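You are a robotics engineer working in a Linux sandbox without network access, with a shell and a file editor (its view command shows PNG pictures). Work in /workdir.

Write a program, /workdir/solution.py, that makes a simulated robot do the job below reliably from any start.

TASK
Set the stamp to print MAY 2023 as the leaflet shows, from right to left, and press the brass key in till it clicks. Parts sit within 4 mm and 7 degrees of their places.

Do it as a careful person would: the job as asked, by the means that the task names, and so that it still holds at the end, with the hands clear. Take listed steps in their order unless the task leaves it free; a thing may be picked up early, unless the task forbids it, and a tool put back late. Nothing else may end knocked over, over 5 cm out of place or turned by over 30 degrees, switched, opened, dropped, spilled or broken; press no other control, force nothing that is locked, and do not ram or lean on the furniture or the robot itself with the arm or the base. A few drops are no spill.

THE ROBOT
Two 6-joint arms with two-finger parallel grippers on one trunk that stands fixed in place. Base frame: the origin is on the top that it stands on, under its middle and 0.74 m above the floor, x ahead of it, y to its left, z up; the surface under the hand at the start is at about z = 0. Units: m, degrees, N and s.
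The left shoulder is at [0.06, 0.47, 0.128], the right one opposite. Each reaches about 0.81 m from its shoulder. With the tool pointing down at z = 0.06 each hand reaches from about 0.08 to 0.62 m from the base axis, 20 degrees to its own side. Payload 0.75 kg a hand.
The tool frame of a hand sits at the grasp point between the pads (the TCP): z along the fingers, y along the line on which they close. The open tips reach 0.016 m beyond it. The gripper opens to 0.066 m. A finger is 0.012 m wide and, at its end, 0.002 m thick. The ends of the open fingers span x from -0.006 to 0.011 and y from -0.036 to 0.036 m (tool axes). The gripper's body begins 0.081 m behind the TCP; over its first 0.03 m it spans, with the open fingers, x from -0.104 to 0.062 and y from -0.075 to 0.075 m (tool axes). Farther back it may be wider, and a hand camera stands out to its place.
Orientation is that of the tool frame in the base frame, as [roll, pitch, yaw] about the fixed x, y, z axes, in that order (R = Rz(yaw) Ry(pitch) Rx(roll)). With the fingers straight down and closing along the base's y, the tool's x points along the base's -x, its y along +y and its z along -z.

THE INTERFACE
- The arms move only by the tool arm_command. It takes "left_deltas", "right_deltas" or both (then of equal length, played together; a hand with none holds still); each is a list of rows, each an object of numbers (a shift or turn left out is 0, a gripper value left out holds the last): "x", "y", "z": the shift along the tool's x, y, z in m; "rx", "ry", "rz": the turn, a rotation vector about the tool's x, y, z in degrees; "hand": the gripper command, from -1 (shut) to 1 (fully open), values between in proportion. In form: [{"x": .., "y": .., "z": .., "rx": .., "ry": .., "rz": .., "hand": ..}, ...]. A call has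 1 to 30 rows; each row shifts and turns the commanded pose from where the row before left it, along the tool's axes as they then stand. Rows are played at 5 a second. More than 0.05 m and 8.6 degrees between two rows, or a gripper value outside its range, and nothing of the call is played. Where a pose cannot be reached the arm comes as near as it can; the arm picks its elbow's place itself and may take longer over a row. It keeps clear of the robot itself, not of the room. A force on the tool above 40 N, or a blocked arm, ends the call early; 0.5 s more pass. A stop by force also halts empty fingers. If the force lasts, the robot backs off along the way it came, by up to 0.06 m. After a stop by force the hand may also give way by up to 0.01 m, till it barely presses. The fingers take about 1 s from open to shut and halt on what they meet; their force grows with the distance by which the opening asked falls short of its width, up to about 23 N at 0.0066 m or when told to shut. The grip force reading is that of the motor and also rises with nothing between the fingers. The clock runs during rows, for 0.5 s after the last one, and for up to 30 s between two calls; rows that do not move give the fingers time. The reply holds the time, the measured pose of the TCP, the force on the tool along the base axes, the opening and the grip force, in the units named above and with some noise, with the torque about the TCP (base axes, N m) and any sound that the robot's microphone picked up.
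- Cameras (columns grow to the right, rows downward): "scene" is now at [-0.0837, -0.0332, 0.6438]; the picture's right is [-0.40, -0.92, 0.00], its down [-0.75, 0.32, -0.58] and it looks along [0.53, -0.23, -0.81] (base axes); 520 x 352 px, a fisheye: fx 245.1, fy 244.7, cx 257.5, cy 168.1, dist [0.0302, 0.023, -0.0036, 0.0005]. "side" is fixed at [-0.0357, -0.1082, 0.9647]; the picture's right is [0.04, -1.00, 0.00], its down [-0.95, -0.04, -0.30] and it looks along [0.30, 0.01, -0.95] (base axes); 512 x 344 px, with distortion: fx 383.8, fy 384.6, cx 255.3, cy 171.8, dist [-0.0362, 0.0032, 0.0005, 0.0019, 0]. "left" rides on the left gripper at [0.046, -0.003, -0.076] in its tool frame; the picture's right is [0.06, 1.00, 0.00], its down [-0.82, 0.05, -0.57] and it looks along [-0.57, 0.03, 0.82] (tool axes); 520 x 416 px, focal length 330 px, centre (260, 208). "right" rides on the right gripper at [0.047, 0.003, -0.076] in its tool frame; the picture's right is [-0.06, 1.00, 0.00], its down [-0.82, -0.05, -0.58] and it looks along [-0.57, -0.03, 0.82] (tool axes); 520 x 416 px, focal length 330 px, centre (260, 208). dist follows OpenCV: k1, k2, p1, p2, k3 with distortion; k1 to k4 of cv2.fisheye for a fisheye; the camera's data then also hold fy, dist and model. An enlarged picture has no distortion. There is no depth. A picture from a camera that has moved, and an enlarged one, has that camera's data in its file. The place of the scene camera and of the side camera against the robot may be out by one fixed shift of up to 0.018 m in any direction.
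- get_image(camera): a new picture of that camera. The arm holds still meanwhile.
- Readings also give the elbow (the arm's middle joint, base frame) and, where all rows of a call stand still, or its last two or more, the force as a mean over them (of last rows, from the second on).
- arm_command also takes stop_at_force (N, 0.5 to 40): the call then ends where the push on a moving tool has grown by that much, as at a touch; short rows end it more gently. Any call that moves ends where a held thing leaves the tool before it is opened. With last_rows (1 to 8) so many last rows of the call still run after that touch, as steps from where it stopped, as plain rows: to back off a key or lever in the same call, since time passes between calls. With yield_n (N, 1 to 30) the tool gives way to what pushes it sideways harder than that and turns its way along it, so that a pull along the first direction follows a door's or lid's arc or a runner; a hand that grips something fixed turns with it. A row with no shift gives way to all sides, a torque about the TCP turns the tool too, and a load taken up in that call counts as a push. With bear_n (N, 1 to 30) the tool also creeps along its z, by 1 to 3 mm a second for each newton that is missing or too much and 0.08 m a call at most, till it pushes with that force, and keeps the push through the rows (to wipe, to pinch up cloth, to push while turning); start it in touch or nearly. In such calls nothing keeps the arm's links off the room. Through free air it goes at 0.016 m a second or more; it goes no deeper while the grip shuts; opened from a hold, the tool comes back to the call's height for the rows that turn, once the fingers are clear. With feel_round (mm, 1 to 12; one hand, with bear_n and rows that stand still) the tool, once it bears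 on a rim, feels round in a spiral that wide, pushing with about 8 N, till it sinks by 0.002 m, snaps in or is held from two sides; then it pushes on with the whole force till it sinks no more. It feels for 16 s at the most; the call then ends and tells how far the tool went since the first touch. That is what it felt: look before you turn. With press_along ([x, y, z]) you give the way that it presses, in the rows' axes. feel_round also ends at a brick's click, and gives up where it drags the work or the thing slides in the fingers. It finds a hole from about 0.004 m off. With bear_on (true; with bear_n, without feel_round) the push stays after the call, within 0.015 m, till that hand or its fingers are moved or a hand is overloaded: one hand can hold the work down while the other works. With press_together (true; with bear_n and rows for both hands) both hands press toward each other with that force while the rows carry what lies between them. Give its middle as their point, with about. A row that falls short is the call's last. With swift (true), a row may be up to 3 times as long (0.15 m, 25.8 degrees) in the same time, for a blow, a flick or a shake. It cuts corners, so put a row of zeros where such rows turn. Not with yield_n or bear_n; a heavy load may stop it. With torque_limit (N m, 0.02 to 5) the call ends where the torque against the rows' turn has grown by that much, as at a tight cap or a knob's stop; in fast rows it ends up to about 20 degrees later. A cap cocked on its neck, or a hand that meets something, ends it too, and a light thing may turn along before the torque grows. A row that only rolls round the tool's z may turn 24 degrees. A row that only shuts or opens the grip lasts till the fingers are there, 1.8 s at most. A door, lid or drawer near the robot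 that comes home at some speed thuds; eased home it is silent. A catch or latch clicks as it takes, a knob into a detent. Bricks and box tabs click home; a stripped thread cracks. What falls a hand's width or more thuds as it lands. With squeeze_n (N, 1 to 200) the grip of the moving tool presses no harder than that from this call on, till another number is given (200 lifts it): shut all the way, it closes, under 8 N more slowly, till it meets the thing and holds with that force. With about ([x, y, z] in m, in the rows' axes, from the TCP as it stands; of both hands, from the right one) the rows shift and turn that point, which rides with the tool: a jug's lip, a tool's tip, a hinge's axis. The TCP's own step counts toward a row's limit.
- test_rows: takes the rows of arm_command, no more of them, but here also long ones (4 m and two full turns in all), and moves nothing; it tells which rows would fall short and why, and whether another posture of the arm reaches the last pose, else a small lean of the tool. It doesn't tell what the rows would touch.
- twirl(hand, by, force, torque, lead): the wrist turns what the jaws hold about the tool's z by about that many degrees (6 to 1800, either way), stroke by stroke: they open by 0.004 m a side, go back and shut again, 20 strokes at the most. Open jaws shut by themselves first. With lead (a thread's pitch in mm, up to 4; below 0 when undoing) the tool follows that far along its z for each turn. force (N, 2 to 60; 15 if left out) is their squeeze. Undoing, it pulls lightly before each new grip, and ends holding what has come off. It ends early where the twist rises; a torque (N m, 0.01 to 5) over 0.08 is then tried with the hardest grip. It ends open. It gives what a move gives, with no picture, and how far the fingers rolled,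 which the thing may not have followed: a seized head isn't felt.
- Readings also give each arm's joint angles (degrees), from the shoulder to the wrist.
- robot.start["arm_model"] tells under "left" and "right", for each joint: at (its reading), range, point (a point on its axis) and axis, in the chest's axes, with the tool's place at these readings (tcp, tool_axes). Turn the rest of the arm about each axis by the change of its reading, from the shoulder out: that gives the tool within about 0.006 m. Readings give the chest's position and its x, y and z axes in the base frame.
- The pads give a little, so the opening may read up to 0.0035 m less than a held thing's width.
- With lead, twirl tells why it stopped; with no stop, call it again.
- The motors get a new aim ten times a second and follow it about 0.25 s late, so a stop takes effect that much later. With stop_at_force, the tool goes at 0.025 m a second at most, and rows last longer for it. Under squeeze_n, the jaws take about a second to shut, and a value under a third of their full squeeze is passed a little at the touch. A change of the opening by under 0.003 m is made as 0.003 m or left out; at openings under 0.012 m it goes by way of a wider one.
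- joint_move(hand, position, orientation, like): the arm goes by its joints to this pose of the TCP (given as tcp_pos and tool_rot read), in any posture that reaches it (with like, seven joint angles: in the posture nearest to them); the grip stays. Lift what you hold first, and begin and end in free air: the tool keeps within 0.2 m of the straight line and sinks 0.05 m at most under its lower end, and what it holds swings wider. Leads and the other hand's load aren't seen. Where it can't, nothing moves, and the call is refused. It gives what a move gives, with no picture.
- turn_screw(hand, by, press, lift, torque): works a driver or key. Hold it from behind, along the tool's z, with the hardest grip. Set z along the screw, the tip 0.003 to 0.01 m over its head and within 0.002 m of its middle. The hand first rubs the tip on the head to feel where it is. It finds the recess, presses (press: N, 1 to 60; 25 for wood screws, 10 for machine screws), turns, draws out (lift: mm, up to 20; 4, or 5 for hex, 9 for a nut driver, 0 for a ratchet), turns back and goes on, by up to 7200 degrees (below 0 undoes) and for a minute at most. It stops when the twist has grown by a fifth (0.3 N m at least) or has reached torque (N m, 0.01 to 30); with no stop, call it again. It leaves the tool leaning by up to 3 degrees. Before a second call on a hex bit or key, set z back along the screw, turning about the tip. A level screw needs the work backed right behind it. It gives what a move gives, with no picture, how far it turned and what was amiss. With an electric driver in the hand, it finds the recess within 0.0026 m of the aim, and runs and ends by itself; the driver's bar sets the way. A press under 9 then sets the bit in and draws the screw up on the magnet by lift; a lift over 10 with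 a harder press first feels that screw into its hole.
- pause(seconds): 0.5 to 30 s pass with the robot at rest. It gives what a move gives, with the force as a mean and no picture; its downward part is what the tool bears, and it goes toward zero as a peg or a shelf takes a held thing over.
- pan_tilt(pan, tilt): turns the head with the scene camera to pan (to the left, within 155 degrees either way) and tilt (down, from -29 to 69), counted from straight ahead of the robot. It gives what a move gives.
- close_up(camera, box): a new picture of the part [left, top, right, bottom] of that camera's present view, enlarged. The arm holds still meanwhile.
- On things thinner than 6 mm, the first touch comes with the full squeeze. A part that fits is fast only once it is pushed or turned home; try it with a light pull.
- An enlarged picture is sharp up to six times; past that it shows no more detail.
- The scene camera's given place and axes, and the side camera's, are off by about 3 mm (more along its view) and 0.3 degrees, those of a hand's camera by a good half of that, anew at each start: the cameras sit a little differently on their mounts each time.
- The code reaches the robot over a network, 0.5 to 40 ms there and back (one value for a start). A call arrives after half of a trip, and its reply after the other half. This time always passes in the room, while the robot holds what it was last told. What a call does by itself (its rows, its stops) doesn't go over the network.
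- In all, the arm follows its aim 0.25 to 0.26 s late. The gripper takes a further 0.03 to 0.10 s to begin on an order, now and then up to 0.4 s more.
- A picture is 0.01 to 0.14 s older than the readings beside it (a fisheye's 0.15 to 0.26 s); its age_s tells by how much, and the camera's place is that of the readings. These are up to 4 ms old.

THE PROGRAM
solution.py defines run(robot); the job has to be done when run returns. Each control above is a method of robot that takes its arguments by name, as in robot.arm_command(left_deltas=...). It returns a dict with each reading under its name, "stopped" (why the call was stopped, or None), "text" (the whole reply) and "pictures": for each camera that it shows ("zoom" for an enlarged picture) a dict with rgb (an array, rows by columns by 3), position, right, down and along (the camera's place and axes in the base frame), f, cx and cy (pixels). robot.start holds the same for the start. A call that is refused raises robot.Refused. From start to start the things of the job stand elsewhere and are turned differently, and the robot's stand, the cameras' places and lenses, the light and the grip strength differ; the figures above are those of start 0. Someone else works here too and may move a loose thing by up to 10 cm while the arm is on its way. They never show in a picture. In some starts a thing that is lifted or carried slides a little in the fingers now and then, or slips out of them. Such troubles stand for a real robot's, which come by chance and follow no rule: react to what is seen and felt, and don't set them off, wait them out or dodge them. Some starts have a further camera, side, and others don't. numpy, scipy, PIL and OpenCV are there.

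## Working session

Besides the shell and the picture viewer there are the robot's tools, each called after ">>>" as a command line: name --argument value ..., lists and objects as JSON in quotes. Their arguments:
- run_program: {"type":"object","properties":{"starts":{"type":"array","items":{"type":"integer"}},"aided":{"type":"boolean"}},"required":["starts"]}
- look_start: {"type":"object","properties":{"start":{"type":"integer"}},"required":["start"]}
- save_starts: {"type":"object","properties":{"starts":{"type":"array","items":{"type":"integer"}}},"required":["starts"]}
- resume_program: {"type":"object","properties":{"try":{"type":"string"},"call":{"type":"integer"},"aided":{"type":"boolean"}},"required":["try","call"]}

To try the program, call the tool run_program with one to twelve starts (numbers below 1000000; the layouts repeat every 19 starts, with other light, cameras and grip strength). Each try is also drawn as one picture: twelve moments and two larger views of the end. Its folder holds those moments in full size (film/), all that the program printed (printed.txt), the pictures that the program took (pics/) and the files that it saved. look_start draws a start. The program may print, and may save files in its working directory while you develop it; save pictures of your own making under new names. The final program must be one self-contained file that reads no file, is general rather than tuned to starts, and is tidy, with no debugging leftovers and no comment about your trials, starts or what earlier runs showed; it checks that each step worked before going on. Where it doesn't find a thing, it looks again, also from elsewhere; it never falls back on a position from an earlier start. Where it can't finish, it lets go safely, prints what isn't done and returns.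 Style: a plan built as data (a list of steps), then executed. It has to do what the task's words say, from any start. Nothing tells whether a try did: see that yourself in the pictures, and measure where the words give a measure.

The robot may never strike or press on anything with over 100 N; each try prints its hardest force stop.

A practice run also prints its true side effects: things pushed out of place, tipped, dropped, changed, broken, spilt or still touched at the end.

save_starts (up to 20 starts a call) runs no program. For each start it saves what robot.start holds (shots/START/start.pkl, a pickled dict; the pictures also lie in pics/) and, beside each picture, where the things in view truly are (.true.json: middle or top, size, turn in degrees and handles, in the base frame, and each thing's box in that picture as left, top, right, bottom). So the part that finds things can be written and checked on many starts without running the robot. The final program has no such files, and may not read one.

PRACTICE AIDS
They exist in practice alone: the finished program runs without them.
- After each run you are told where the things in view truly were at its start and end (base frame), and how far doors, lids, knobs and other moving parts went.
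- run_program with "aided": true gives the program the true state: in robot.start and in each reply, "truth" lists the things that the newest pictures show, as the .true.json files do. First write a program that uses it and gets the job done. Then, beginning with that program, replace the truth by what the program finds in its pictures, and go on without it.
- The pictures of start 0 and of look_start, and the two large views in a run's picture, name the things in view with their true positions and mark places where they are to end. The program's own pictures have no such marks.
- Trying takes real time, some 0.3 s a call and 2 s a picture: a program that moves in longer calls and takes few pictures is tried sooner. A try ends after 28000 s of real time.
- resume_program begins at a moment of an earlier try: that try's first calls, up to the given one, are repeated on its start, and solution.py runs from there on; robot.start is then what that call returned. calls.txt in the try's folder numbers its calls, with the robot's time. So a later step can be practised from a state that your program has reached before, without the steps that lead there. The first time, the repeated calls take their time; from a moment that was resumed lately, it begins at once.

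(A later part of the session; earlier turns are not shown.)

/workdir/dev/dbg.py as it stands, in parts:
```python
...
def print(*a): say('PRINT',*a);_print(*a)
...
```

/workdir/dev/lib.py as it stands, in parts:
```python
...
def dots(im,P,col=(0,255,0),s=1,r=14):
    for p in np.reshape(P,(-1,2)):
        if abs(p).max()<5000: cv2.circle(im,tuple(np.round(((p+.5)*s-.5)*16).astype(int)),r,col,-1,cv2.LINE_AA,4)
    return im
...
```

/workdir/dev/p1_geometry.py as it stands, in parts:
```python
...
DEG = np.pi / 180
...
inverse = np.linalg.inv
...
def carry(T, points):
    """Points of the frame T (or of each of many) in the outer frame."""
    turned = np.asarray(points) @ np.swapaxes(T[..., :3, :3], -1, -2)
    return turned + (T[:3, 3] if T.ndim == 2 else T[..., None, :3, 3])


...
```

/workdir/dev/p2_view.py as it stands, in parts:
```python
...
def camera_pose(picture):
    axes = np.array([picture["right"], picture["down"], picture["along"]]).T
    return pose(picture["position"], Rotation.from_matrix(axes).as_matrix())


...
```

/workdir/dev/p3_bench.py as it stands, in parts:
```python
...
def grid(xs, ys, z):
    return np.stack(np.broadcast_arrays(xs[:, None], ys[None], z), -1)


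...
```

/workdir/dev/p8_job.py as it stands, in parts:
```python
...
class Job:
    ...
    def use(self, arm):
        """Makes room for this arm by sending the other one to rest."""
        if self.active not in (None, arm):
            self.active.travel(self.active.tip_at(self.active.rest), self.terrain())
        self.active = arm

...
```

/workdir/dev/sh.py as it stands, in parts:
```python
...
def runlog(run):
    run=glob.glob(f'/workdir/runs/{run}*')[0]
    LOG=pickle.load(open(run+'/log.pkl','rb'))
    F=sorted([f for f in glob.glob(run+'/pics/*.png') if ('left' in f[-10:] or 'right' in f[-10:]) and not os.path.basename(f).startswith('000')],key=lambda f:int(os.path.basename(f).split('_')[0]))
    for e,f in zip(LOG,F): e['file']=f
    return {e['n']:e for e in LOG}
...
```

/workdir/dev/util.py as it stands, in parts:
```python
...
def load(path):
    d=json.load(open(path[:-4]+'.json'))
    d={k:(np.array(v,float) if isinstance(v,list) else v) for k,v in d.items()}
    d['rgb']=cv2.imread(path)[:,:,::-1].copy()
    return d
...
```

```bash
cd /workdir/runs; for s in 2 7 9 1 3 6; do echo == $s; grep -E "CHECK|HEARD|PRINT|STOP|inspect" 025_start$s/dbg.txt | cut -c1-170; done
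```

```text
== 2
[92s #65] inspect right key -> key 0.78 up [ 0. -1. -0.] [   9.2 -102.6   21. ] moved [ 1.2 -1.6 -0. ] {} ERR [ 1.2 -1.6 -0. ] tilt 90 yaw -61.0
[130s #93] inspect right key -> key 0.64 up [-0. -0.  1.] [ -49.9 -229.7   24.5] moved [ 0.1  0.3 -0. ] {} ERR [ 0.1 -0.7 -0.5] tilt 180 yaw -60.0
[222s #193] CHECK key 0.02 [-0.1  0.5  0.   0.1 -0.   0.3] ERR [ 0.9  3.5 -0.5] tilt 180 yaw -90.0
[243s #214] CHECK key 0.04 [-0.1  0.3  0.  -0.  -0.   0.3] ERR [-0.1  2.4 -0.5] tilt 180 yaw -90.0
[268s #238] CHECK key 0.13 [0.2 0.2 0.  0.1 0.  0.5] ERR [ 0.2  2.3 -0.5] tilt 180 yaw -90.0
[268s #238] PRINT The key does not click; turning it over
[315s #274] inspect left key -> key 0.74 up [-0. -1.  0.] [ 60.8 160.4  21. ] moved [ 0.8  0.4 -0. ] {} ERR [ 0.8  0.4 -0. ] tilt 90 yaw 28.0
[353s #301] inspect left key -> key 0.68 up [-0.  0.  1.] [79.7 28.8 24.5] moved [-0.3 -1.2 -0. ] {} ERR [ 0.7 -0.2 -0.5] tilt 0 yaw -90.0
[386s #337] CHECK key 0.53 [ 0.3 -0.7  0.  -0.1 -0.  -0.1] ERR [ 0.3  0.3 -0.5] tilt 0 yaw -90.0
[408s #358] CHECK key 0.24 [ 0.3 -0.6 -0.  -0.   0.   4.3] ERR [-0.7  1.5 -0.5] tilt 0 yaw -90.0
[425s #376] HEARD arm_command snap
[430s #381] CHECK key 0.04 [-0.1  0.1  0.  -0.   0.  -0. ] ERR [-0.1 -1.8 -0.5] tilt 0 yaw -91.0
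[434s #382] PRINT The stamp is set to MAY 2023 and locked.
[434s #382] PRINT sim 434 calls 382 real 784 cpu 56 MB 381
== 7
[95s #66] inspect right key -> key 0.8 up [ 0. -1. -0.] [-115.6 -130.5    7. ] moved [-1.1 -0.8 -0. ] {} ERR [-0.6 -0.5 -0. ] tilt 90 yaw 89.0
[150s #100] inspect left key -> key 0.57 up [ 0. -1. -0.] [91.  -0.6 21. ] moved [ 1.  -0.6 -0. ] {} ERR [ 0.   1.4 -0. ] tilt 90 yaw 90.0
[195s #133] inspect right key -> key 0.35 up [-0.  0. -1.] [88.7  2.5 24.5] moved [-1.3  2.5 -0. ] {} ERR [ 0.7 -0.5 -0.5] tilt 180 yaw 75.0
[238s #177] CHECK key -0.07 [-0.2  0.   0.   0.  -0.  -0.4] ERR [ 0.8  3.1 -0.5] tilt 180 yaw 91.0
[260s #199] CHECK key 0.52 [ 0.3 -1.2 -0.  -0.1 -0.  -0.4] ERR [ 0.3 -0.1 -0.5] tilt 180 yaw 90.0
[282s #220] CHECK key 0.12 [ 0.3  0.3 -0.  -0.   0.  -0.2] ERR [-0.7  2.3 -0.5] tilt 180 yaw 90.0
[282s #220] PRINT The key does not click; turning it over
[296s #227] PRINT the key is not where it was; looking again
[325s #242] PRINT the key is not where it was; looking again
[390s #277] inspect right key -> key 0.6 up [-0. -1.  0.] [90.2 -3.9 21. ] moved [ 0.2 -3.9 -0. ] {'spacer': -0.31} ERR [ 0.2 -0.9 -0. ] tilt 90 yaw 90.0
[432s #313] inspect right key -> key 0.57 up [-0. -0.  1.] [ -59.8 -141.2   24.5] moved [ 0.2 -1.2 -0. ] {} ERR [ 0.2 -0.2 -0.5] tilt 0 yaw -90.0
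[543s #427] CHECK key 0.45 [-0.2  0.7  0.  -0.1  0.   0. ] ERR [-0.2 -0.2 -1.5] tilt 0 yaw -90.0
[553s #437] HEARD arm_command snap
[558s #442] CHECK key 0.11 [-0.1  0.5  0.  -0.  -0.  -0. ] ERR [-0.1 -0.5 -0.5] tilt 0 yaw -90.0
[562s #443] PRINT The stamp is set to MAY 2023 and locked.
[562s #443] PRINT sim 562 calls 443 real 1018 cpu 118 MB 384
== 9
[86s #65] inspect right key -> key 0.53 up [-0. -1.  0.] [-66.9 -64.7  21. ] moved [ 1.4 -0.4 -0. ] {} ERR [ 0.1 -0.7 -0. ] tilt 90 yaw 157.0
[121s #92] inspect left key -> key 0.62 up [-0. -1.  0.] [80.1 40.4 21. ] moved [0.1 0.4 0. ] {} ERR [0.1 0.4 0. ] tilt 90 yaw 91.0
[155s #119] inspect left key -> key 0.42 up [-0.  0.  1.] [ 80.7 120.7  24.5] moved [ 0.7  0.7 -0. ] {} ERR [ 0.7  0.7 -0.5] tilt 180 yaw 45.0
[223s #181] CHECK key 0.65 [ 0.1 -0.3 -0.  -0.1  0.   0.2] ERR [ 0.1 -0.2 -0.5] tilt 180 yaw -90.0
[248s #205] CHECK key 0.5 [-0.1  1.  -0.   0.  -0.  -0.3] ERR [ 0.9  0.  -0.5] tilt 180 yaw -90.0
[270s #226] CHECK key 0.48 [-0.2  1.3 -0.  -0.   0.   0.1] ERR [ 0.8  0.4 -0.5] tilt 180 yaw -90.0
[270s #226] PRINT The key does not click; turning it over
[312s #254] inspect left key -> key 0.71 up [-0. -1. -0.] [  1.  149.7  21. ] moved [ 1.  -0.3 -0. ] {} ERR [ 2.   3.7 -0. ] tilt 90 yaw -119.0
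[347s #281] inspect left key -> key 0.66 up [ 0. -1.  0.] [ 81.8 120.9  21. ] moved [ 1.8  0.9 -0. ] {} ERR [ 2.8  2.9 -0. ] tilt 90 yaw 166.0
[383s #311] inspect right key -> key 0.59 up [-0.  0.  1.] [81.5 40.6 24.5] moved [ 1.5  0.6 -0. ] {} ERR [ 2.5  2.6 -0.5] tilt 0 yaw -134.0
[462s #389] inspect right key -> key 0.61 up [ 0. -0.  1.] [ 70.6 -39.7  24.5] moved [ 0.6  0.3 -0. ] {} ERR [ 5.6  0.3 -0.5] tilt 0 yaw 135.0
[624s #533] inspect right key -> key 0.51 up [ 0. -0.  1.] [ 70.7 -40.6  24.5] moved [ 0.7 -0.6 -0. ] {} ERR [ 3.7  0.4 -0.5] tilt 0 yaw 45.0
[773s #670] inspect right key -> key 0.61 up [ 0. -0.  1.] [ 70.5 -38.7  24.5] moved [ 0.5  1.3 -0. ] {} ERR [ 4.5 -0.7 -0.5] tilt 0 yaw 165.0
[940s #808] inspect right key -> key 0.51 up [ 0. -0.  1.] [ 70.4 -39.9  24.5] moved [ 0.4  0.1 -0. ] {} ERR [ 6.4  0.1 -0.5] tilt 0 yaw 120.0
[1054s #896] inspect right key -> key 0.56 up [-0. -0.  1.] [ 70.2 -39.8  24.5] moved [ 0.2  0.2 -0. ] {} ERR [ 4.2  0.2 -0.5] tilt 0 yaw 32.0
[1230s #1065] inspect right key -> key 0.55 up [ 0. -0.  1.] [ 71.2 -39.5  24.5] moved [ 1.2  0.5 -0. ] {} ERR [ 3.2  0.5 -0.5] tilt 0 yaw 165.0
[1418s #1224] inspect right key -> key 0.47 up [ 0. -0.  1.] [ 70.4 -41.2  24.5] moved [ 0.4 -1.2 -0. ] {} ERR [ 4.4  0.8 -0.5] tilt 0 yaw 120.0
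[1565s #1354] inspect right key -> key 0.56 up [ 0. -0.  1.] [ 70.9 -39.2  24.5] moved [ 0.9  0.8 -0. ] {} ERR [ 9.9  3.8 -0.5] tilt 0 yaw 165.0
[1639s #1406] inspect right key -> key 0.52 up [ 0. -0.  1.] [ 71.3 -39.7  24.5] moved [ 1.3  0.3 -0. ] {} ERR [11.3  2.3 -0.5] tilt 0 yaw 119.0
[1729s #1475] CHECK key -0.42 [ 0.3 -0.2  0.   0.   0.  -1.2] ERR [  1.3   3.9 -13.5] tilt 50 yaw -111.0
[1760s #1507] CHECK key -1.27 [ 0.3  0.6 -0.   0.   0.  -0.7] ERR [ -2.7   6.7 -12.5] tilt 36 yaw -91.0
[1783s #1529] CHECK key -1.26 [-0.2  0.3 -0.  -0.   0.   1.3] ERR [ -3.2   7.3 -11.5] tilt 36 yaw -91.0
[1783s #1529] PRINT The key does not click; turning it over
[1797s #1535] PRINT the key is not where it was; looking again
[1828s #1550] PRINT the key is not where it was; looking again
[1852s #1565] PRINT the key is not where it was; looking again
[1880s #1580] PRINT the key is not where it was; looking again
[1915s #1595] PRINT the key is not where it was; looking again
[1941s #1610] PRINT the key is not where it was; looking again
[1982s #1625] PRINT the key is not where it was; looking again
[2023s #1640] PRINT the key is not where it was; looking again
[2062s #1655] PRINT the key is not where it was; looking again
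[2100s #1670] PRINT the key is not where it was; looking again
[2142s #1685] PRINT the key is not where it was; looking again
[2184s #1700] PRINT the key is not where it was; looking again
[2208s #1715] PRINT the key is not where it was; looking again
[2243s #1730] PRINT the key is not where it was; looking again
[2249s #1740] PRINT Stopped: the key could not be set. Not done: press, away.
[2249s #1740] PRINT sim 2249 calls 1740 real 4487 cpu 587 MB 394
== 1
[99s #65] inspect right key -> key 0.71 up [-0. -0.  1.] [  59.1 -288.7   10.5] moved [ 1.  -2.5 -0. ] {} ERR [ 0.1 -1.7  0.5] tilt 90 yaw -87.0
[135s #89] PRINT the key is not where it was; looking again
[178s #104] inspect right key -> key 0.62 up [0. 0. 1.] [  57.9 -287.7   10.5] moved [ 0.9 -1.5  0. ] {} ERR [-0.1 -0.7  0.5] tilt 90 yaw -86.0
[186s #110] PRINT the key is not where it was; looking again
[226s #125] inspect right key -> key 0.47 up [-1.  0.  0.] [   3.2 -300.5   10. ] moved [ 1.1 -0.7 -0.5] {} ERR [ 0.2 -0.5 -0. ] tilt 90 yaw -87.0
[278s #161] inspect right key -> key 0.53 up [-0.  0. -1.] [ -49.7 -211.    24.5] moved [ 0.3 -1.  -0. ] {} ERR [-0.7  0.  -0.5] tilt 0 yaw 45.0
[327s #202] STOPPED stopped in row 11 (right hand): the force on the tool passed its limit at 40 N (the readings are from after the stop); the commanded pose is now the m
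[329s #204] PRINT the right arm was stopped: stopped in row 11 (right hand): the force on the tool passed its limit at 40 N (the readings are from after the stop); the co
[334s #239] PRINT Stopped: no key is to be seen. Not done: key, press, away.
[334s #239] PRINT sim 334 calls 239 real 854 cpu 257 MB 375
== 3
[100s #66] inspect right key -> key 0.65 up [-0. -1.  0.] [ -77.7 -181.3   21. ] moved [ 0.4 -1.6  0. ] {} ERR [ 0.3 -1.3  0. ] tilt 90 yaw 154.0
[138s #94] inspect left key -> key 0.58 up [-0. -0.  1.] [109.9 101.1  24.5] moved [-0.1  1.1 -0. ] {} ERR [ 0.9  0.1 -0.5] tilt 180 yaw -75.0
[185s #132] CHECK key 0.37 [ 0.3 -0.1 -0.   0.1  0.   0.1] ERR [-0.7  2.  -0.5] tilt 180 yaw 90.0
[207s #154] CHECK key 0.24 [ 0.3  0.3 -0.   0.1  0.   0.4] ERR [-0.7  2.3 -0.5] tilt 180 yaw 90.0
[234s #180] CHECK key 0.55 [-0.1 -1.2 -0.  -0.1 -0.   0. ] ERR [-0.1  0.8 -0.5] tilt 180 yaw 90.0
[234s #180] PRINT The key does not click; turning it over
[273s #207] inspect left key -> key 0.81 up [0. 1. 0.] [ 50.8 139.6  21. ] moved [ 0.8 -0.4 -0. ] {} ERR [-0.2  0.6 -0. ] tilt 90 yaw -166.0
[311s #234] inspect left key -> key 0.63 up [ 0. -0.  1.] [111.5 100.8  24.5] moved [ 1.5  0.8 -0. ] {} ERR [ 0.5  0.8 -0.5] tilt 0 yaw 61.0
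[366s #281] CHECK key 0.54 [-0.1 -0.9 -0.  -0.1  0.   0.8] ERR [-0.1  0.1 -0.5] tilt 0 yaw -90.0
[386s #301] CHECK key 0.61 [-0.2 -0.4 -0.  -0.1 -0.  -0.8] ERR [-0.2  0.6 -0.5] tilt 0 yaw -90.0
[406s #320] STOPPED stopped in row 3 (left hand): the force on the tool passed its limit at 40 N (the readings are from after the stop); the commanded pose is now the mea
[408s #322] PRINT Stopped: the left arm was stopped: stopped in row 3 (left hand): the force on the tool passed its limit at 40 N (the readings are from after the stop); 
[408s #322] PRINT sim 408 calls 322 real 702 cpu 65 MB 388
== 6
[87s #63] STOPPED stopped in row 8 (right hand): the arm was blocked (upper arm on something outside); the commanded pose is now the measured one
[89s #65] PRINT the right arm was stopped: stopped in row 8 (right hand): the arm was blocked (upper arm on something outside); the commanded pose is now the measured one
[106s #77] STOPPED stopped in row 8 (right hand): the arm was blocked (upper arm on something outside); the commanded pose is now the measured one
[108s #79] PRINT the right arm was stopped: stopped in row 8 (right hand): the arm was blocked (upper arm on something outside); the commanded pose is now the measured on
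[122s #91] STOPPED stopped in row 8 (right hand): the arm was blocked (upper arm on something outside); the commanded pose is now the measured one
[125s #93] PRINT the right arm was stopped: stopped in row 8 (right hand): the arm was blocked (upper arm on something outside); the commanded pose is now the measured on
[147s #105] STOPPED stopped in row 8 (right hand): the arm was blocked (upper arm on something outside); the commanded pose is now the measured one
[149s #107] PRINT the right arm was stopped: stopped in row 8 (right hand): the arm was blocked (upper arm on something outside); the commanded pose is now the measured o
[171s #119] STOPPED stopped in row 8 (right hand): the arm was blocked (upper arm on something outside); the commanded pose is now the measured one
[173s #121] PRINT the right arm was stopped: stopped in row 8 (right hand): the arm was blocked (upper arm on something outside); the commanded pose is now the measured o
[195s #133] STOPPED stopped in row 8 (right hand): the arm was blocked (upper arm on something outside); the commanded pose is now the measured one
[197s #135] PRINT the right arm was stopped: stopped in row 8 (right hand): the arm was blocked (upper arm on something outside); the commanded pose is now the measured o
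[218s #147] STOPPED stopped in row 8 (right hand): the arm was blocked (upper arm on something outside); the commanded pose is now the measured one
[220s #149] PRINT the right arm was stopped: stopped in row 8 (right hand): the arm was blocked (upper arm on something outside); the commanded pose is now the measured o
[237s #161] STOPPED stopped in row 8 (right hand): the arm was blocked (upper arm on something outside); the commanded pose is now the measured one
[239s #163] PRINT the right arm was stopped: stopped in row 8 (right hand): the arm was blocked (upper arm on something outside); the commanded pose is now the measured o
[258s #175] STOPPED stopped in row 8 (right hand): the arm was blocked (upper arm on something outside); the commanded pose is now the measured one
[260s #177] PRINT the right arm was stopped: stopped in row 8 (right hand): the arm was blocked (upper arm on something outside); the commanded pose is now the measured o
[279s #189] STOPPED stopped in row 8 (right hand): the arm was blocked (upper arm on something outside); the commanded pose is now the measured one
[281s #191] PRINT the right arm was stopped: stopped in row 8 (right hand): the arm was blocked (upper arm on something outside); the commanded pose is now the measured o
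[301s #203] STOPPED stopped in row 8 (right hand): the arm was blocked (upper arm on something outside); the commanded pose is now the measured one
[303s #205] PRINT the right arm was stopped: stopped in row 8 (right hand): the arm was blocked (upper arm on something outside); the commanded pose is now the measured o
[323s #217] STOPPED stopped in row 8 (right hand): the arm was blocked (upper arm on something outside); the commanded pose is now the measured one
[326s #219] PRINT the right arm was stopped: stopped in row 8 (right hand): the arm was blocked (upper arm on something outside); the commanded pose is now the measured o
[345s #231] STOPPED stopped in row 8 (right hand): the arm was blocked (upper arm on something outside); the commanded pose is now the measured one
[347s #233] PRINT the right arm was stopped: stopped in row 8 (right hand): the arm was blocked (upper arm on something outside); the commanded pose is now the measured o
[368s #245] STOPPED stopped in row 8 (right hand): the arm was blocked (upper arm on something outside); the commanded pose is now the measured one
[370s #247] PRINT the right arm was stopped: stopped in row 8 (right hand): the arm was blocked (upper arm on something outside); the commanded pose is now the measured o
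[373s #257] PRINT Stopped: the key could not be set. Not done: key, press, away.
[373s #257] PRINT sim 373 calls 257 real 821 cpu 218 MB 335
```

```bash
cd /workdir/dev
python3 - <<'E'
from sh import *
import re
M=pickle.load(open('/workdir/runs/025_start6/moves.pkl','rb'))
for m in M:
    if 40<m['n']<80: print(m['n'],m['side'],(m['aim']/DEG).round(),(m['joints']/DEG).round(),(m['tip'][:3,3]*1e3).round())
for run in sorted(glob.glob('/workdir/runs/02[345]*')):
    M=pickle.load(open(run+'/moves.pkl','rb'))
    q=np.array([m['joints'] for m in M]); x=0.06+0.306*np.sin(q[:,1])*np.cos(q[:,0])
    print(run[-12:],'min lift',(q[:,1].min()/DEG).round(),'min elbow x',x.min().round(3),(q[x.argmin()]/DEG).round())
st=pickle.load(open('/workdir/shots/6/start.pkl','rb'));print(st['arm_model']['right'])
E
ls ../runs/025_start6/film | head -20; ls ../shots/6/pics
```

```text
42 right [ 69.  45.  42.  -3. 111.  37.] [ 69.  45.  43.  -3. 111.  38.] [ 30. -37. 149.]
45 right [ 54.  35.  64.  -3. 108.  85.] [ 54.  38.  64.  -3. 108.  85.] [  87. -152.  123.]
48 right [ 20.   9. 106.  35.  86.  94.] [ 20.  10. 107.  35.  86.  93.] [  57. -241.  132.]
51 right [ 44.  25.  83.  30.  83. -56.] [ 44.  26.  84.  30.  84. -55.] [  56. -111.  121.]
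53 right [  8. -15.  95.  -0.  99.   8.] [  8. -14.  95.   0.  99.   7.] [  79. -415.  254.]
66 right [ 47. -27. 125.  -9.  73.  41.] [ 47. -26. 126.  -9.  73.  42.] [  12. -336.  135.]
67 right [  8. -15.  95.  -0.  99.   8.] [  8. -16.  96.  -0.  98.   8.] [  73. -416.  254.]
s/023_start0 min lift -14.0 min elbow x -0.015 [  8. -14.  96.  -0.  98.   8.]
/023_start12 min lift -15.0 min elbow x -0.014 [  8. -14.  95.   0.  99.   8.]
/023_start15 min lift -15.0 min elbow x -0.016 [ -8. -15.  95.  -0.  98.  -7.]
s/023_start8 min lift -14.0 min elbow x -0.016 [ -8. -14.  96.  -0.  98.  -8.]
/024_start15 min lift -14.0 min elbow x -0.014 [ -8. -14.  95.  -0.  99.  -8.]
s/024_start2 min lift -14.0 min elbow x -0.013 [  8. -14.  95.   0.  99.   7.]
s/024_start7 min lift -14.0 min elbow x -0.013 [  8. -14.  95.   0.  98.   7.]
s/024_start9 min lift -14.0 min elbow x -0.014 [ -8. -14.  95.  -0.  98.  -8.]
s/025_start1 min lift -19.0 min elbow x -0.021 [  8. -15.  96.  -0.  98.   7.]
s/025_start2 min lift -14.0 min elbow x -0.015 [  8. -14.  95.   0.  98.   8.]
s/025_start3 min lift -14.0 min elbow x -0.014 [  8. -14.  95.   0.  99.   7.]
s/025_start6 min lift -26.0 min elbow x -0.036 [ 45. -26. 126.  -9.  74.  39.]
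s/025_start7 min lift -15.0 min elbow x -0.016 [ -8. -15.  96.  -0.  98.  -8.]
s/025_start9 min lift -15.0 min elbow x -0.021 [  9. -15.  97.   0.  98.   9.]
{'at': [39.01, 1.26, 0.0, 80.23, -0.09, 99.06, 38.74], 'range': [[-175.0, 175.0], [-104.0, 70.0], [0.0, 0.0], [2.0, 178.0], [-175.0, 175.0], [-105.0, 126.0], [-175.0, 175.0]], 'point': [[0.06, -0.47, -0.048], [0.06, -0.47, 0.0], [0.06, -0.47, 0.0], [0.1114, -0.4284, 0.2987], [0.2651, -0.3039, 0.3282], [0.3419, -0.2416, 0.343], [0.3413, -0.2424, 0.2383]], 'axis': [[0.0, 0.0, 1.0], [-0.6295, 0.777, 0.0], [0.0, 0.0, 0.0], [-0.6295, 0.777, 0.0], [0.7685, 0.6225, 0.1479], [-0.6293, 0.7772, -0.0016], [-0.0065, -0.0073, -1.0]], 'slides': [False, False, False, False, False, False, False], 'tcp': [0.3407, -0.2431, 0.1433], 'tool_axes': [[-1.0, -0.0036, 0.0058], [-0.0037, 1.0, -0.0073], [-0.0057, -0.0073, -1.0]]}
00_0s.png
01_19s.png
02_34s.png
03_53s.png
04_64s.png
05_104s.png
06_121s.png
07_169s.png
08_216s.png
09_277s.png
10_321s.png
11_373s.png
000_left.json
000_left.png
000_left.true.json
000_right.json
000_right.png
000_right.true.json
000_scene.json
000_scene.png
000_scene.true.json
000_side.json
000_side.png
000_side.true.json
```

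View /workdir/runs/025_start6/film.png

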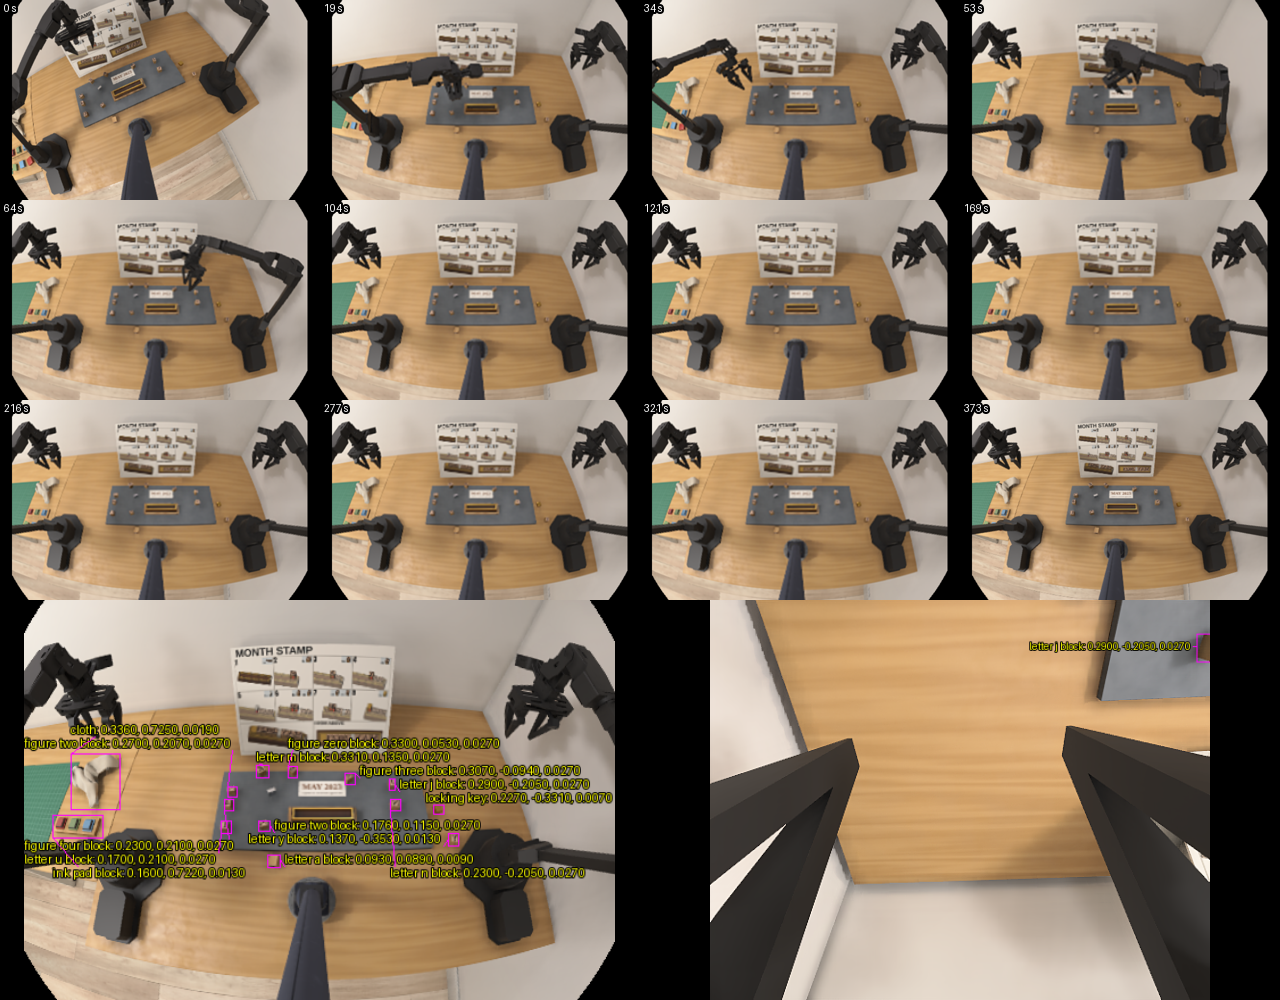

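```bash
cd /workdir/dev; python3 - <<'E'
from sh import *
import json
for s in range(19):
    T=[]
    for f in glob.glob(f'/workdir/shots/{s}/pics/*.true.json'):
        j=json.load(open(f)); T+= j if isinstance(j,list) else j.get('things',[])
    h=[t for t in T if t['name']=='type holder'] or [dict(centre=np.array(t['centre'])-[.03,.235,0]) for t in T if 'four' in t['name']]
    print(s,np.round(h[0]['centre'][:2],3),end='; ')
# table edge and wall from the first scene overview of start 6
f=sorted(glob.glob('/workdir/runs/025_start6/pics/*scene.png'))[1];print(f)
p=load(f);j=json.load(open(f[:-4]+'.json'));print({k:v for k,v in j.items()})
T=camera_pose(p);K=np.array([[p['f'],0,p['cx']],[0,p.get('fy',p['f']),p['cy']],[0,0,1]]);D=np.array(p['dist'],float)[:4]
im=cv2.resize(p['rgb'][:,:,::-1],None,fx=2.5,fy=2.5,interpolation=cv2.INTER_CUBIC).copy()
def proj(P): 
    c=carry(inverse(T),P); return cv2.fisheye.projectPoints(c[None],np.zeros(3),np.zeros(3),K,D)[0][0]
for y,col in((-.58,(0,255,0)),(-.62,(0,0,255)),(-.66,(255,0,0))):
    dots(im,proj(np.array([[x,y,0] for x in np.arange(-.1,.7,.02)])),col,2.5,20)
    dots(im,proj(np.array([[x,y,-.74] for x in np.arange(-.3,.1,.04)])),col,2.5,20)
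for x,col in((.55,(0,255,0)),(.6,(0,0,255)),(.65,(255,0,0))): dots(im,proj(np.array([[x,y,0] for y in np.arange(-.7,.7,.03)])),col,2.5,20)
cv2.imwrite('/tmp/m.png',im)
E
```

```text
0 [ 0.3  -0.07]; 1 [ 0.2  -0.03]; 2 [ 0.3  -0.03]; 3 [ 0.3  -0.03]; 4 [ 0.15 -0.03]; 5 [ 0.3  -0.07]; 6 [ 0.2  -0.03]; 7 [ 0.3  -0.03]; 8 [ 0.2  -0.03]; 9 [ 0.25 -0.03]; 10 [ 0.25 -0.03]; 11 [ 0.25 -0.07]; 12 [ 0.3  -0.03]; 13 [ 0.2  -0.03]; 14 [ 0.2  -0.07]; 15 [ 0.3  -0.03]; 16 [ 0.2  -0.03]; 17 [ 0.2  -0.03]; 18 [ 0.3  -0.03]; /workdir/runs/025_start6/pics/004_scene.png
{'position': [-0.0843, -0.0, 0.6359], 'right': [-0.0005, -1.0, 0.0], 'down': [-0.8659, 0.0004, -0.5002], 'along': [0.5002, -0.0003, -0.8659], 'f': 245.1, 'cx': 257.5, 'cy': 168.1, 'fy': 244.7, 'dist': [0.0302, 0.023, -0.0036, 0.0005], 'model': 'fisheye', 'age_s': 0.211}
```

View /tmp/m.png

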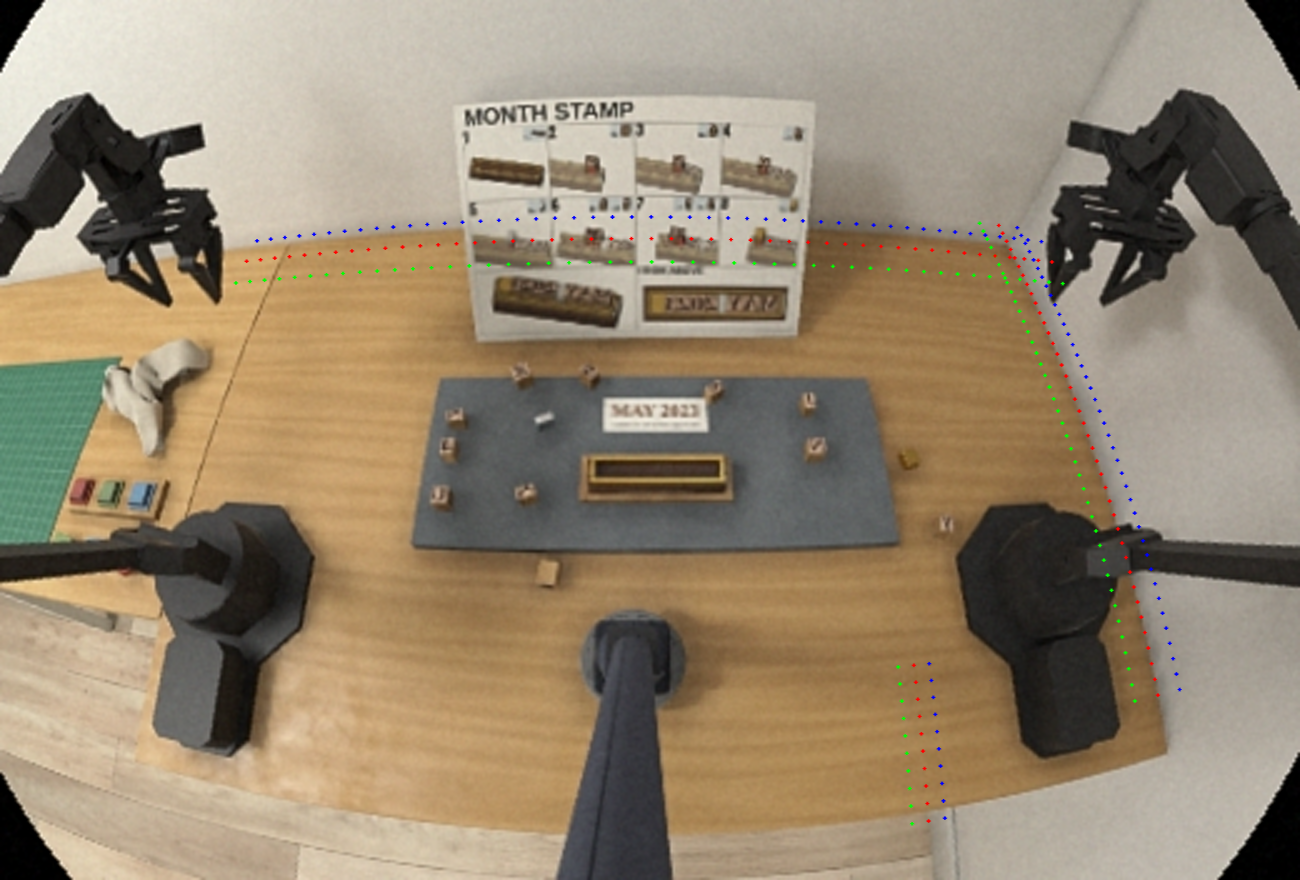

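```bash
cd /workdir/dev; python3 - <<'E'
from sh import *
L=runlog('025_start9');last=None
for n,e in L.items():
    h=[(tuple(t['centre']),t['yaw'],t.get('tilt')) for t in e['truth'] if t['name']=='type holder']
    if h and h!=last and n<700: print(n,h,(e['tip'][:3,3]*1e3).round(1),e['held'] and 'held');last=h
M=pickle.load(open('/workdir/runs/025_start9/moves.pkl','rb'))
for m in M:
    if 226<m['n']<246: print(m['n'],m['side'],(m['tip'][:3,3]*1e3).round(1),((m['cmd'][:3,3]-m['tip'][:3,3])*1e3).round(1),m['force'],(m['joints']/DEG).round())
print('start1')
M=pickle.load(open('/workdir/runs/025_start1/moves.pkl','rb'))
for m in M:
    if 176<m['n']<206: print(m['n'],m['side'],(m['tip'][:3,3]*1e3).round(1),((m['cmd'][:3,3]-m['tip'][:3,3])*1e3).round(1),m['force'],(m['joints']/DEG).round())
E
sed -n '/#161/,/#204/p' ../runs/025_start1/dbg.txt | cut -c1-170;  sed -n '/#226/,/#254/p' ../runs/025_start9/dbg.txt | cut -c1-170
```

```text
16 [((0.25, -0.025, 0.03), -90.0, 0)] [ 18.2 102.5 129. ] None
239 [((0.252, -0.022, 0.038), -88.0, 0)] [ 0.  64.5 89.9] held
339 [((0.251, -0.024, 0.038), -88.0, 0)] [-1.1 64.2 60.7] held
344 [((0.252, -0.023, 0.038), -89.0, 0)] [ 0.7 62.3 55.3] held
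357 [((0.254, -0.025, 0.035), -91.0, 13)] [ 1.6 64.3 57.6] held
362 [((0.255, -0.025, 0.034), -91.0, 15)] [-0.1 64.9 63.8] held
372 [((0.256, -0.024, 0.035), -90.0, 16)] [ 1.8 62.7 55.8] held
379 [((0.256, -0.025, 0.034), -90.0, 16)] [ 67.8 -36.6  50.9] held
419 [((0.256, -0.024, 0.034), -90.0, 16)] [ 1.6 62.1 58. ] held
430 [((0.255, -0.025, 0.034), -90.0, 15)] [ 0.1 61.9 61.2] held
437 [((0.255, -0.024, 0.034), -90.0, 16)] [ 0.6 62.5 57.8] held
441 [((0.255, -0.025, 0.034), -90.0, 16)] [ 0.8 62.8 63. ] held
451 [((0.255, -0.024, 0.034), -90.0, 16)] [ 1.  61.  57.7] held
460 [((0.255, -0.024, 0.034), -90.0, 15)] [-2.  62.3 60.7] held
470 [((0.254, -0.025, 0.034), -90.0, 15)] [ 0.3 62.8 57.7] held
489 [((0.254, -0.024, 0.034), -90.0, 15)] [ 0.2 63.9 57.2] held
493 [((0.254, -0.025, 0.034), -90.0, 15)] [-1.2 63.1 62.2] held
503 [((0.253, -0.024, 0.034), -90.0, 15)] [ 0.  62.1 57. ] held
564 [((0.254, -0.024, 0.034), -90.0, 15)] [ 0.5 62.9 63.4] held
613 [((0.253, -0.024, 0.034), -90.0, 15)] [ 0.  62.1 61.1] held
623 [((0.254, -0.025, 0.034), -90.0, 15)] [ 0.  62.6 57.1] held
643 [((0.253, -0.025, 0.034), -90.0, 15)] [-0.8 63.2 63.9] held
651 [((0.253, -0.025, 0.034), -90.0, 14)] [ 0.3 63.  56.8] held
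659 [((0.254, -0.025, 0.034), -91.0, 14)] [ 72.6 -40.7  49.7] held
669 [((0.254, -0.025, 0.034), -90.0, 14)] [ 45.4 -32.8  97.4] None
696 [((0.254, -0.025, 0.034), -91.0, 14)] [-1.2 64.5 64.5] held
228 left [-0.6 57.9 94.9] [0.6 0.8 5.1] [ 5.6 -8.  -2.6] [-54.  18. 110. -76.  28. -88.]
230 left [-0.8 57.7 94.7] [ 1.   1.3 -4.8] [ 2.3 -4.3  2.5] [-54.  18. 111. -81.  28. -82.]
231 left [ 0.2 58.5 88.4] [ 0.4  1.  -8.5] [-1.3 -0.1  2.3] [-54.  18. 111. -81.  28. -81.]
233 left [ 1.6 59.6 59.2] [-2.2  1.6 -9.2] [ 2.  -0.5  3. ] [-55.  22. 114. -96.  24. -69.]
234 left [ 0.2 59.1 54. ] [-2.   2.3 -9.2] [ 1.2 -0.5  3.8] [-55.  22. 114. -99.  23. -67.]
235 left [-0.4 60.  52.6] [-1.3  1.7 -8.7] [ 1.7 -2.2  3.6] [-55.  22. 115. -99.  24. -66.]
238 left [-0.7 65.  89.6] [ 0.  -3.9 11.5] [ 0.3  0.2 -6.5] [-55.  16. 112. -73.  24. -94.]
241 left [  1.8 157.1 102.3] [ 2.  -1.3 -2.3] [-4.7  2.1 -0.1] [-34.  18. 109. -62.  65. 114.]
242 left [  5.3 154.2  55. ] [-0.8  1.  -6.1] [ 1.7 -1.4  3.2] [-34.  25. 110. -66.  61. 124.]
243 left [  4.1 154.9  44.2] [-0.5  1.2 -5.9] [ 1.5 -0.4  2.7] [-34.  26. 111. -67.  61. 125.]
245 left [  3.6 156.4  24.3] [-0.6  0.6 -4.7] [-1.3 -0.6  2. ] [-34.  29. 111. -68.  60. 128.]
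start1
177 right [-0.5 69.7 86. ] [ 0.6 -2.  -8.1] [0.1 3.  3.8] [ 75.  44.  55.   0.  74. 165.]
179 right [-0.  66.9 70.4] [ 0.  -3.2 -8.7] [0.  2.4 3.2] [ 75.  45.  56.  -0.  73. 165.]
180 right [-1.  65.2 67.8] [ 1.  -2.2 -9.2] [0.9 3.2 3.4] [ 75.  45.  57.  -0.  73. 165.]
182 right [-1.3 60.8 60.4] [ 1.8  0.3 -4.6] [ -3.5 -14.1  -1.2] [ 75.  46.  56.  -1.  74. 165.]
183 right [-0.1 62.7 62.8] [ 1.8  0.9 -3.7] [ -3.7 -14.9  -2.6] [ 75.  47.  55.  -1.  75. 165.]
184 right [ 0.2 64.2 62.5] [ 1.6  0.3 -3.4] [-1.1 -0.8  1.6] [ 75.  47.  55.  -1.  75. 165.]
185 right [ 1.3 68.2 60.8] [  0.4  -4.1 -14.3] [ 2.3  8.4 16.7] [ 75.  47.  55.  -1.  73. 165.]
186 right [ 1.2 67.5 60.7] [ -0.8  -8.1 -20.1] [ 4.4 11.8 18.4] [ 75.  46.  56.  -1.  73. 165.]
187 right [ 0.1 62.6 58.3] [ -0.8  -7.1 -22.4] [ 0.3  0.4 13.4] [ 75.  46.  56.  -1.  74. 165.]
189 right [-0.2 58.4 49.1] [-0.5 -1.7 -7.6] [ -2.6 -16.    0.9] [ 76.  56.  41.  -3.  90. 166.]
190 right [-0.6 58.7 53.6] [0.  2.8 0.6] [ -5.2 -23.   -5.8] [ 76.  58.  37.  -3.  94. 166.]
191 right [ 0.2 61.2 58.4] [-0.5  4.7  4.8] [ -3.9 -18.5  -2.8] [ 76.  58.  36.  -4.  95. 166.]
192 right [-0.4 66.4 59.7] [0.1 1.8 8.5] [-0.7 -3.8 -1.8] [ 76.  58.  35.  -4.  94. 166.]
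193 right [-0.5 66.5 59.8] [ 0.4 -0.4 12.1] [ 3.8 16.9  0.6] [ 76.  58.  35.  -4.  94. 166.]
194 right [-0.9 63.2 58.9] [ 1.   0.5 16.6] [ 5.7 21.2  0.1] [ 76.  58.  36.  -4.  94. 166.]
195 right [-1.5 61.1 60.7] [ 2.   2.9 19.3] [-1.2 -3.6 -6.2] [ 76.  57.  36.  -4.  95. 166.]
196 right [-1.1 62.9 62.7] [ 2.3  3.4 20.3] [ 1.7  5.1 -3.5] [ 76.  58.  36.  -4.  95. 166.]
198 right [ 0.6 64.8 85.7] [ -1.2 -10.1  -6.1] [ -4.2 -21.3  -4.8] [ 77.  61.  26.  -5. 103. 167.]
199 right [ 0.1 65.  85.9] [-15.6 -50.8 -31.8] [ -5.4 -19.6  -4.3] [ 77.  61.  25.  -5. 104. 166.]
200 right [ 0.  64.8 85.4] [ -41.1 -114.5  -53.4] [ -3.2 -17.4  -2.6] [ 77.  61.  24.  -5. 104. 166.]
201 right [-2.  56.7 64.6] [ -74.5 -189.8  -46.6] [ 4.9 18.9  2. ] [ 77.  61.  29.  -5. 102. 167.]
205 right [-24.2 -18.5 103.6] [0.5 2.3 5.7] [-1.5 -8.1 -4.2] [ 76.  41.  58.  -1.  95. 166.]
[278s #161] inspect right key -> key 0.53 up [-0.  0. -1.] [ -49.7 -211.    24.5] moved [ 0.3 -1.  -0. ] {} ERR [-0.7  0.  -0.5] tilt 0 yaw 45.0
[289s #170]   shut right 0.0189 33.4
[290s #173]   held key -0.11>-0.02 slid [-0.   0.1 -0.3 -1.1] at [ -50.6 -216.    92.2] lean 7 ERR [ 0.4 -0.   0.2] tilt 2 yaw 45.0
[298s #178]   held key -0.02>0.26 slid [-0.1 -0.3  0.6  1.7] at [-1.1 66.1 81.5] lean 6 ERR [-0.1  0.1  0.5] tilt 5 yaw -90.0
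[300s #181]   held key 0.26>0.41 slid [-0.   0.1  0.7  1.6] at [-0.7 61.1 61.7] lean 5 ERR [ 0.3  0.1 -0.3] tilt 3 yaw -90.0
[306s #188]   held key 0.41>0.50 slid [ 2.5  0.1 -2.6 11.3] at [ 0.6 60.7 55.1] lean 3 ERR [0.6 0.7 1.1] tilt 13 yaw -91.0
[318s #196]   settle True 8 [ 1.1  1.   1.4  0.6 -0.1 -0. ]
[318s #197]   held key 0.50>0.60 slid [ 0.9 -0.   1.2 15.2] at [-0.9 60.9 58.7] lean -9 ERR [ 0.1 -1.1 -1.3] tilt 17 yaw -90.0
[327s #202] STOPPED stopped in row 11 (right hand): the force on the tool passed its limit at 40 N (the readings are from after the stop); the commanded pose is now the m
[329s #204] PRINT the right arm was stopped: stopped in row 11 (right hand): the force on the tool passed its limit at 40 N (the readings are from after the stop); the co
[270s #226] CHECK key 0.48 [-0.2  1.3 -0.  -0.   0.   0.1] ERR [ 0.8  0.4 -0.5] tilt 180 yaw -90.0
[270s #226] PRINT The key does not click; turning it over
[287s #236]   shut left 0.0191 27.8
[289s #239]   held key 0.33>0.18 slid [ 2.1 -0.4  0.6 11.5] at [ 0.5 61.9 83.2] lean 48 ERR [2.5 2.9 0.2] tilt 171 yaw -87.0
[300s #244]   held key 0.18>0.09 slid [-0.1  0.1 -0.1 -0.2] at [  1.3 148.5  42.8] lean -51 ERR [ 2.3  3.5 -0.2] tilt 89 yaw -50.0
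[312s #254] inspect left key -> key 0.71 up [-0. -1. -0.] [  1.  149.7  21. ] moved [ 1.  -0.3 -0. ] {} ERR [ 2.   3.7 -0. ] tilt 90 yaw -119.0
```

```bash
cd /workdir/dev; cat > fr.py <<'E'
from sh import *
import matplotlib; matplotlib.use('Agg'); import matplotlib.pyplot as plt
fig,ax=plt.subplots(4,6,figsize=(21,12))
for r,(run,side) in enumerate([('023_start12','right'),('023_start15','left'),('025_start7','right'),('025_start2','left')]):
    M=[m for m in pickle.load(open(f'/workdir/runs/{run}/moves.pkl','rb')) if m['side']==side]
    q=np.array([m['joints'] for m in M])/DEG;a=np.array([m['aim'] for m in M])/DEG;z=np.array([m['tip'][2,3] for m in M]);F=np.array([m['force'] for m in M])
    dq=np.diff(q,axis=0);e=(q-a)[1:];ok=(z[1:]>.06)|(z[1:]>.045)&(np.array([abs(m['tip'][0,3])>.03 for m in M[1:]]))
    reach=.306*np.sin(q[1:,1]*DEG)+.3*np.sin((q[1:,1]+q[1:,2])*DEG)
    for j in range(6):
        ax[r,j].scatter(np.arcsinh(dq[ok,j]/.3),e[ok,j],c=reach[ok],s=9,cmap='jet',vmin=.2,vmax=.6);ax[r,j].set_title(f'{run} {side} q{j+1}');ax[r,j].grid();ax[r,j].set_ylim(-1.5,3.5 if j==1 else 1.5)
plt.tight_layout();plt.savefig('/tmp/m.png',dpi=75)
E
python3 fr.py
```

```text
Traceback (most recent call last):
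  File "/workdir/dev/fr.py", line 2, in <module>
    import matplotlib; matplotlib.use('Agg'); import matplotlib.pyplot as plt
    ^^^^^^^^^^^^^^^^^
ModuleNotFoundError: No module named 'matplotlib'
```

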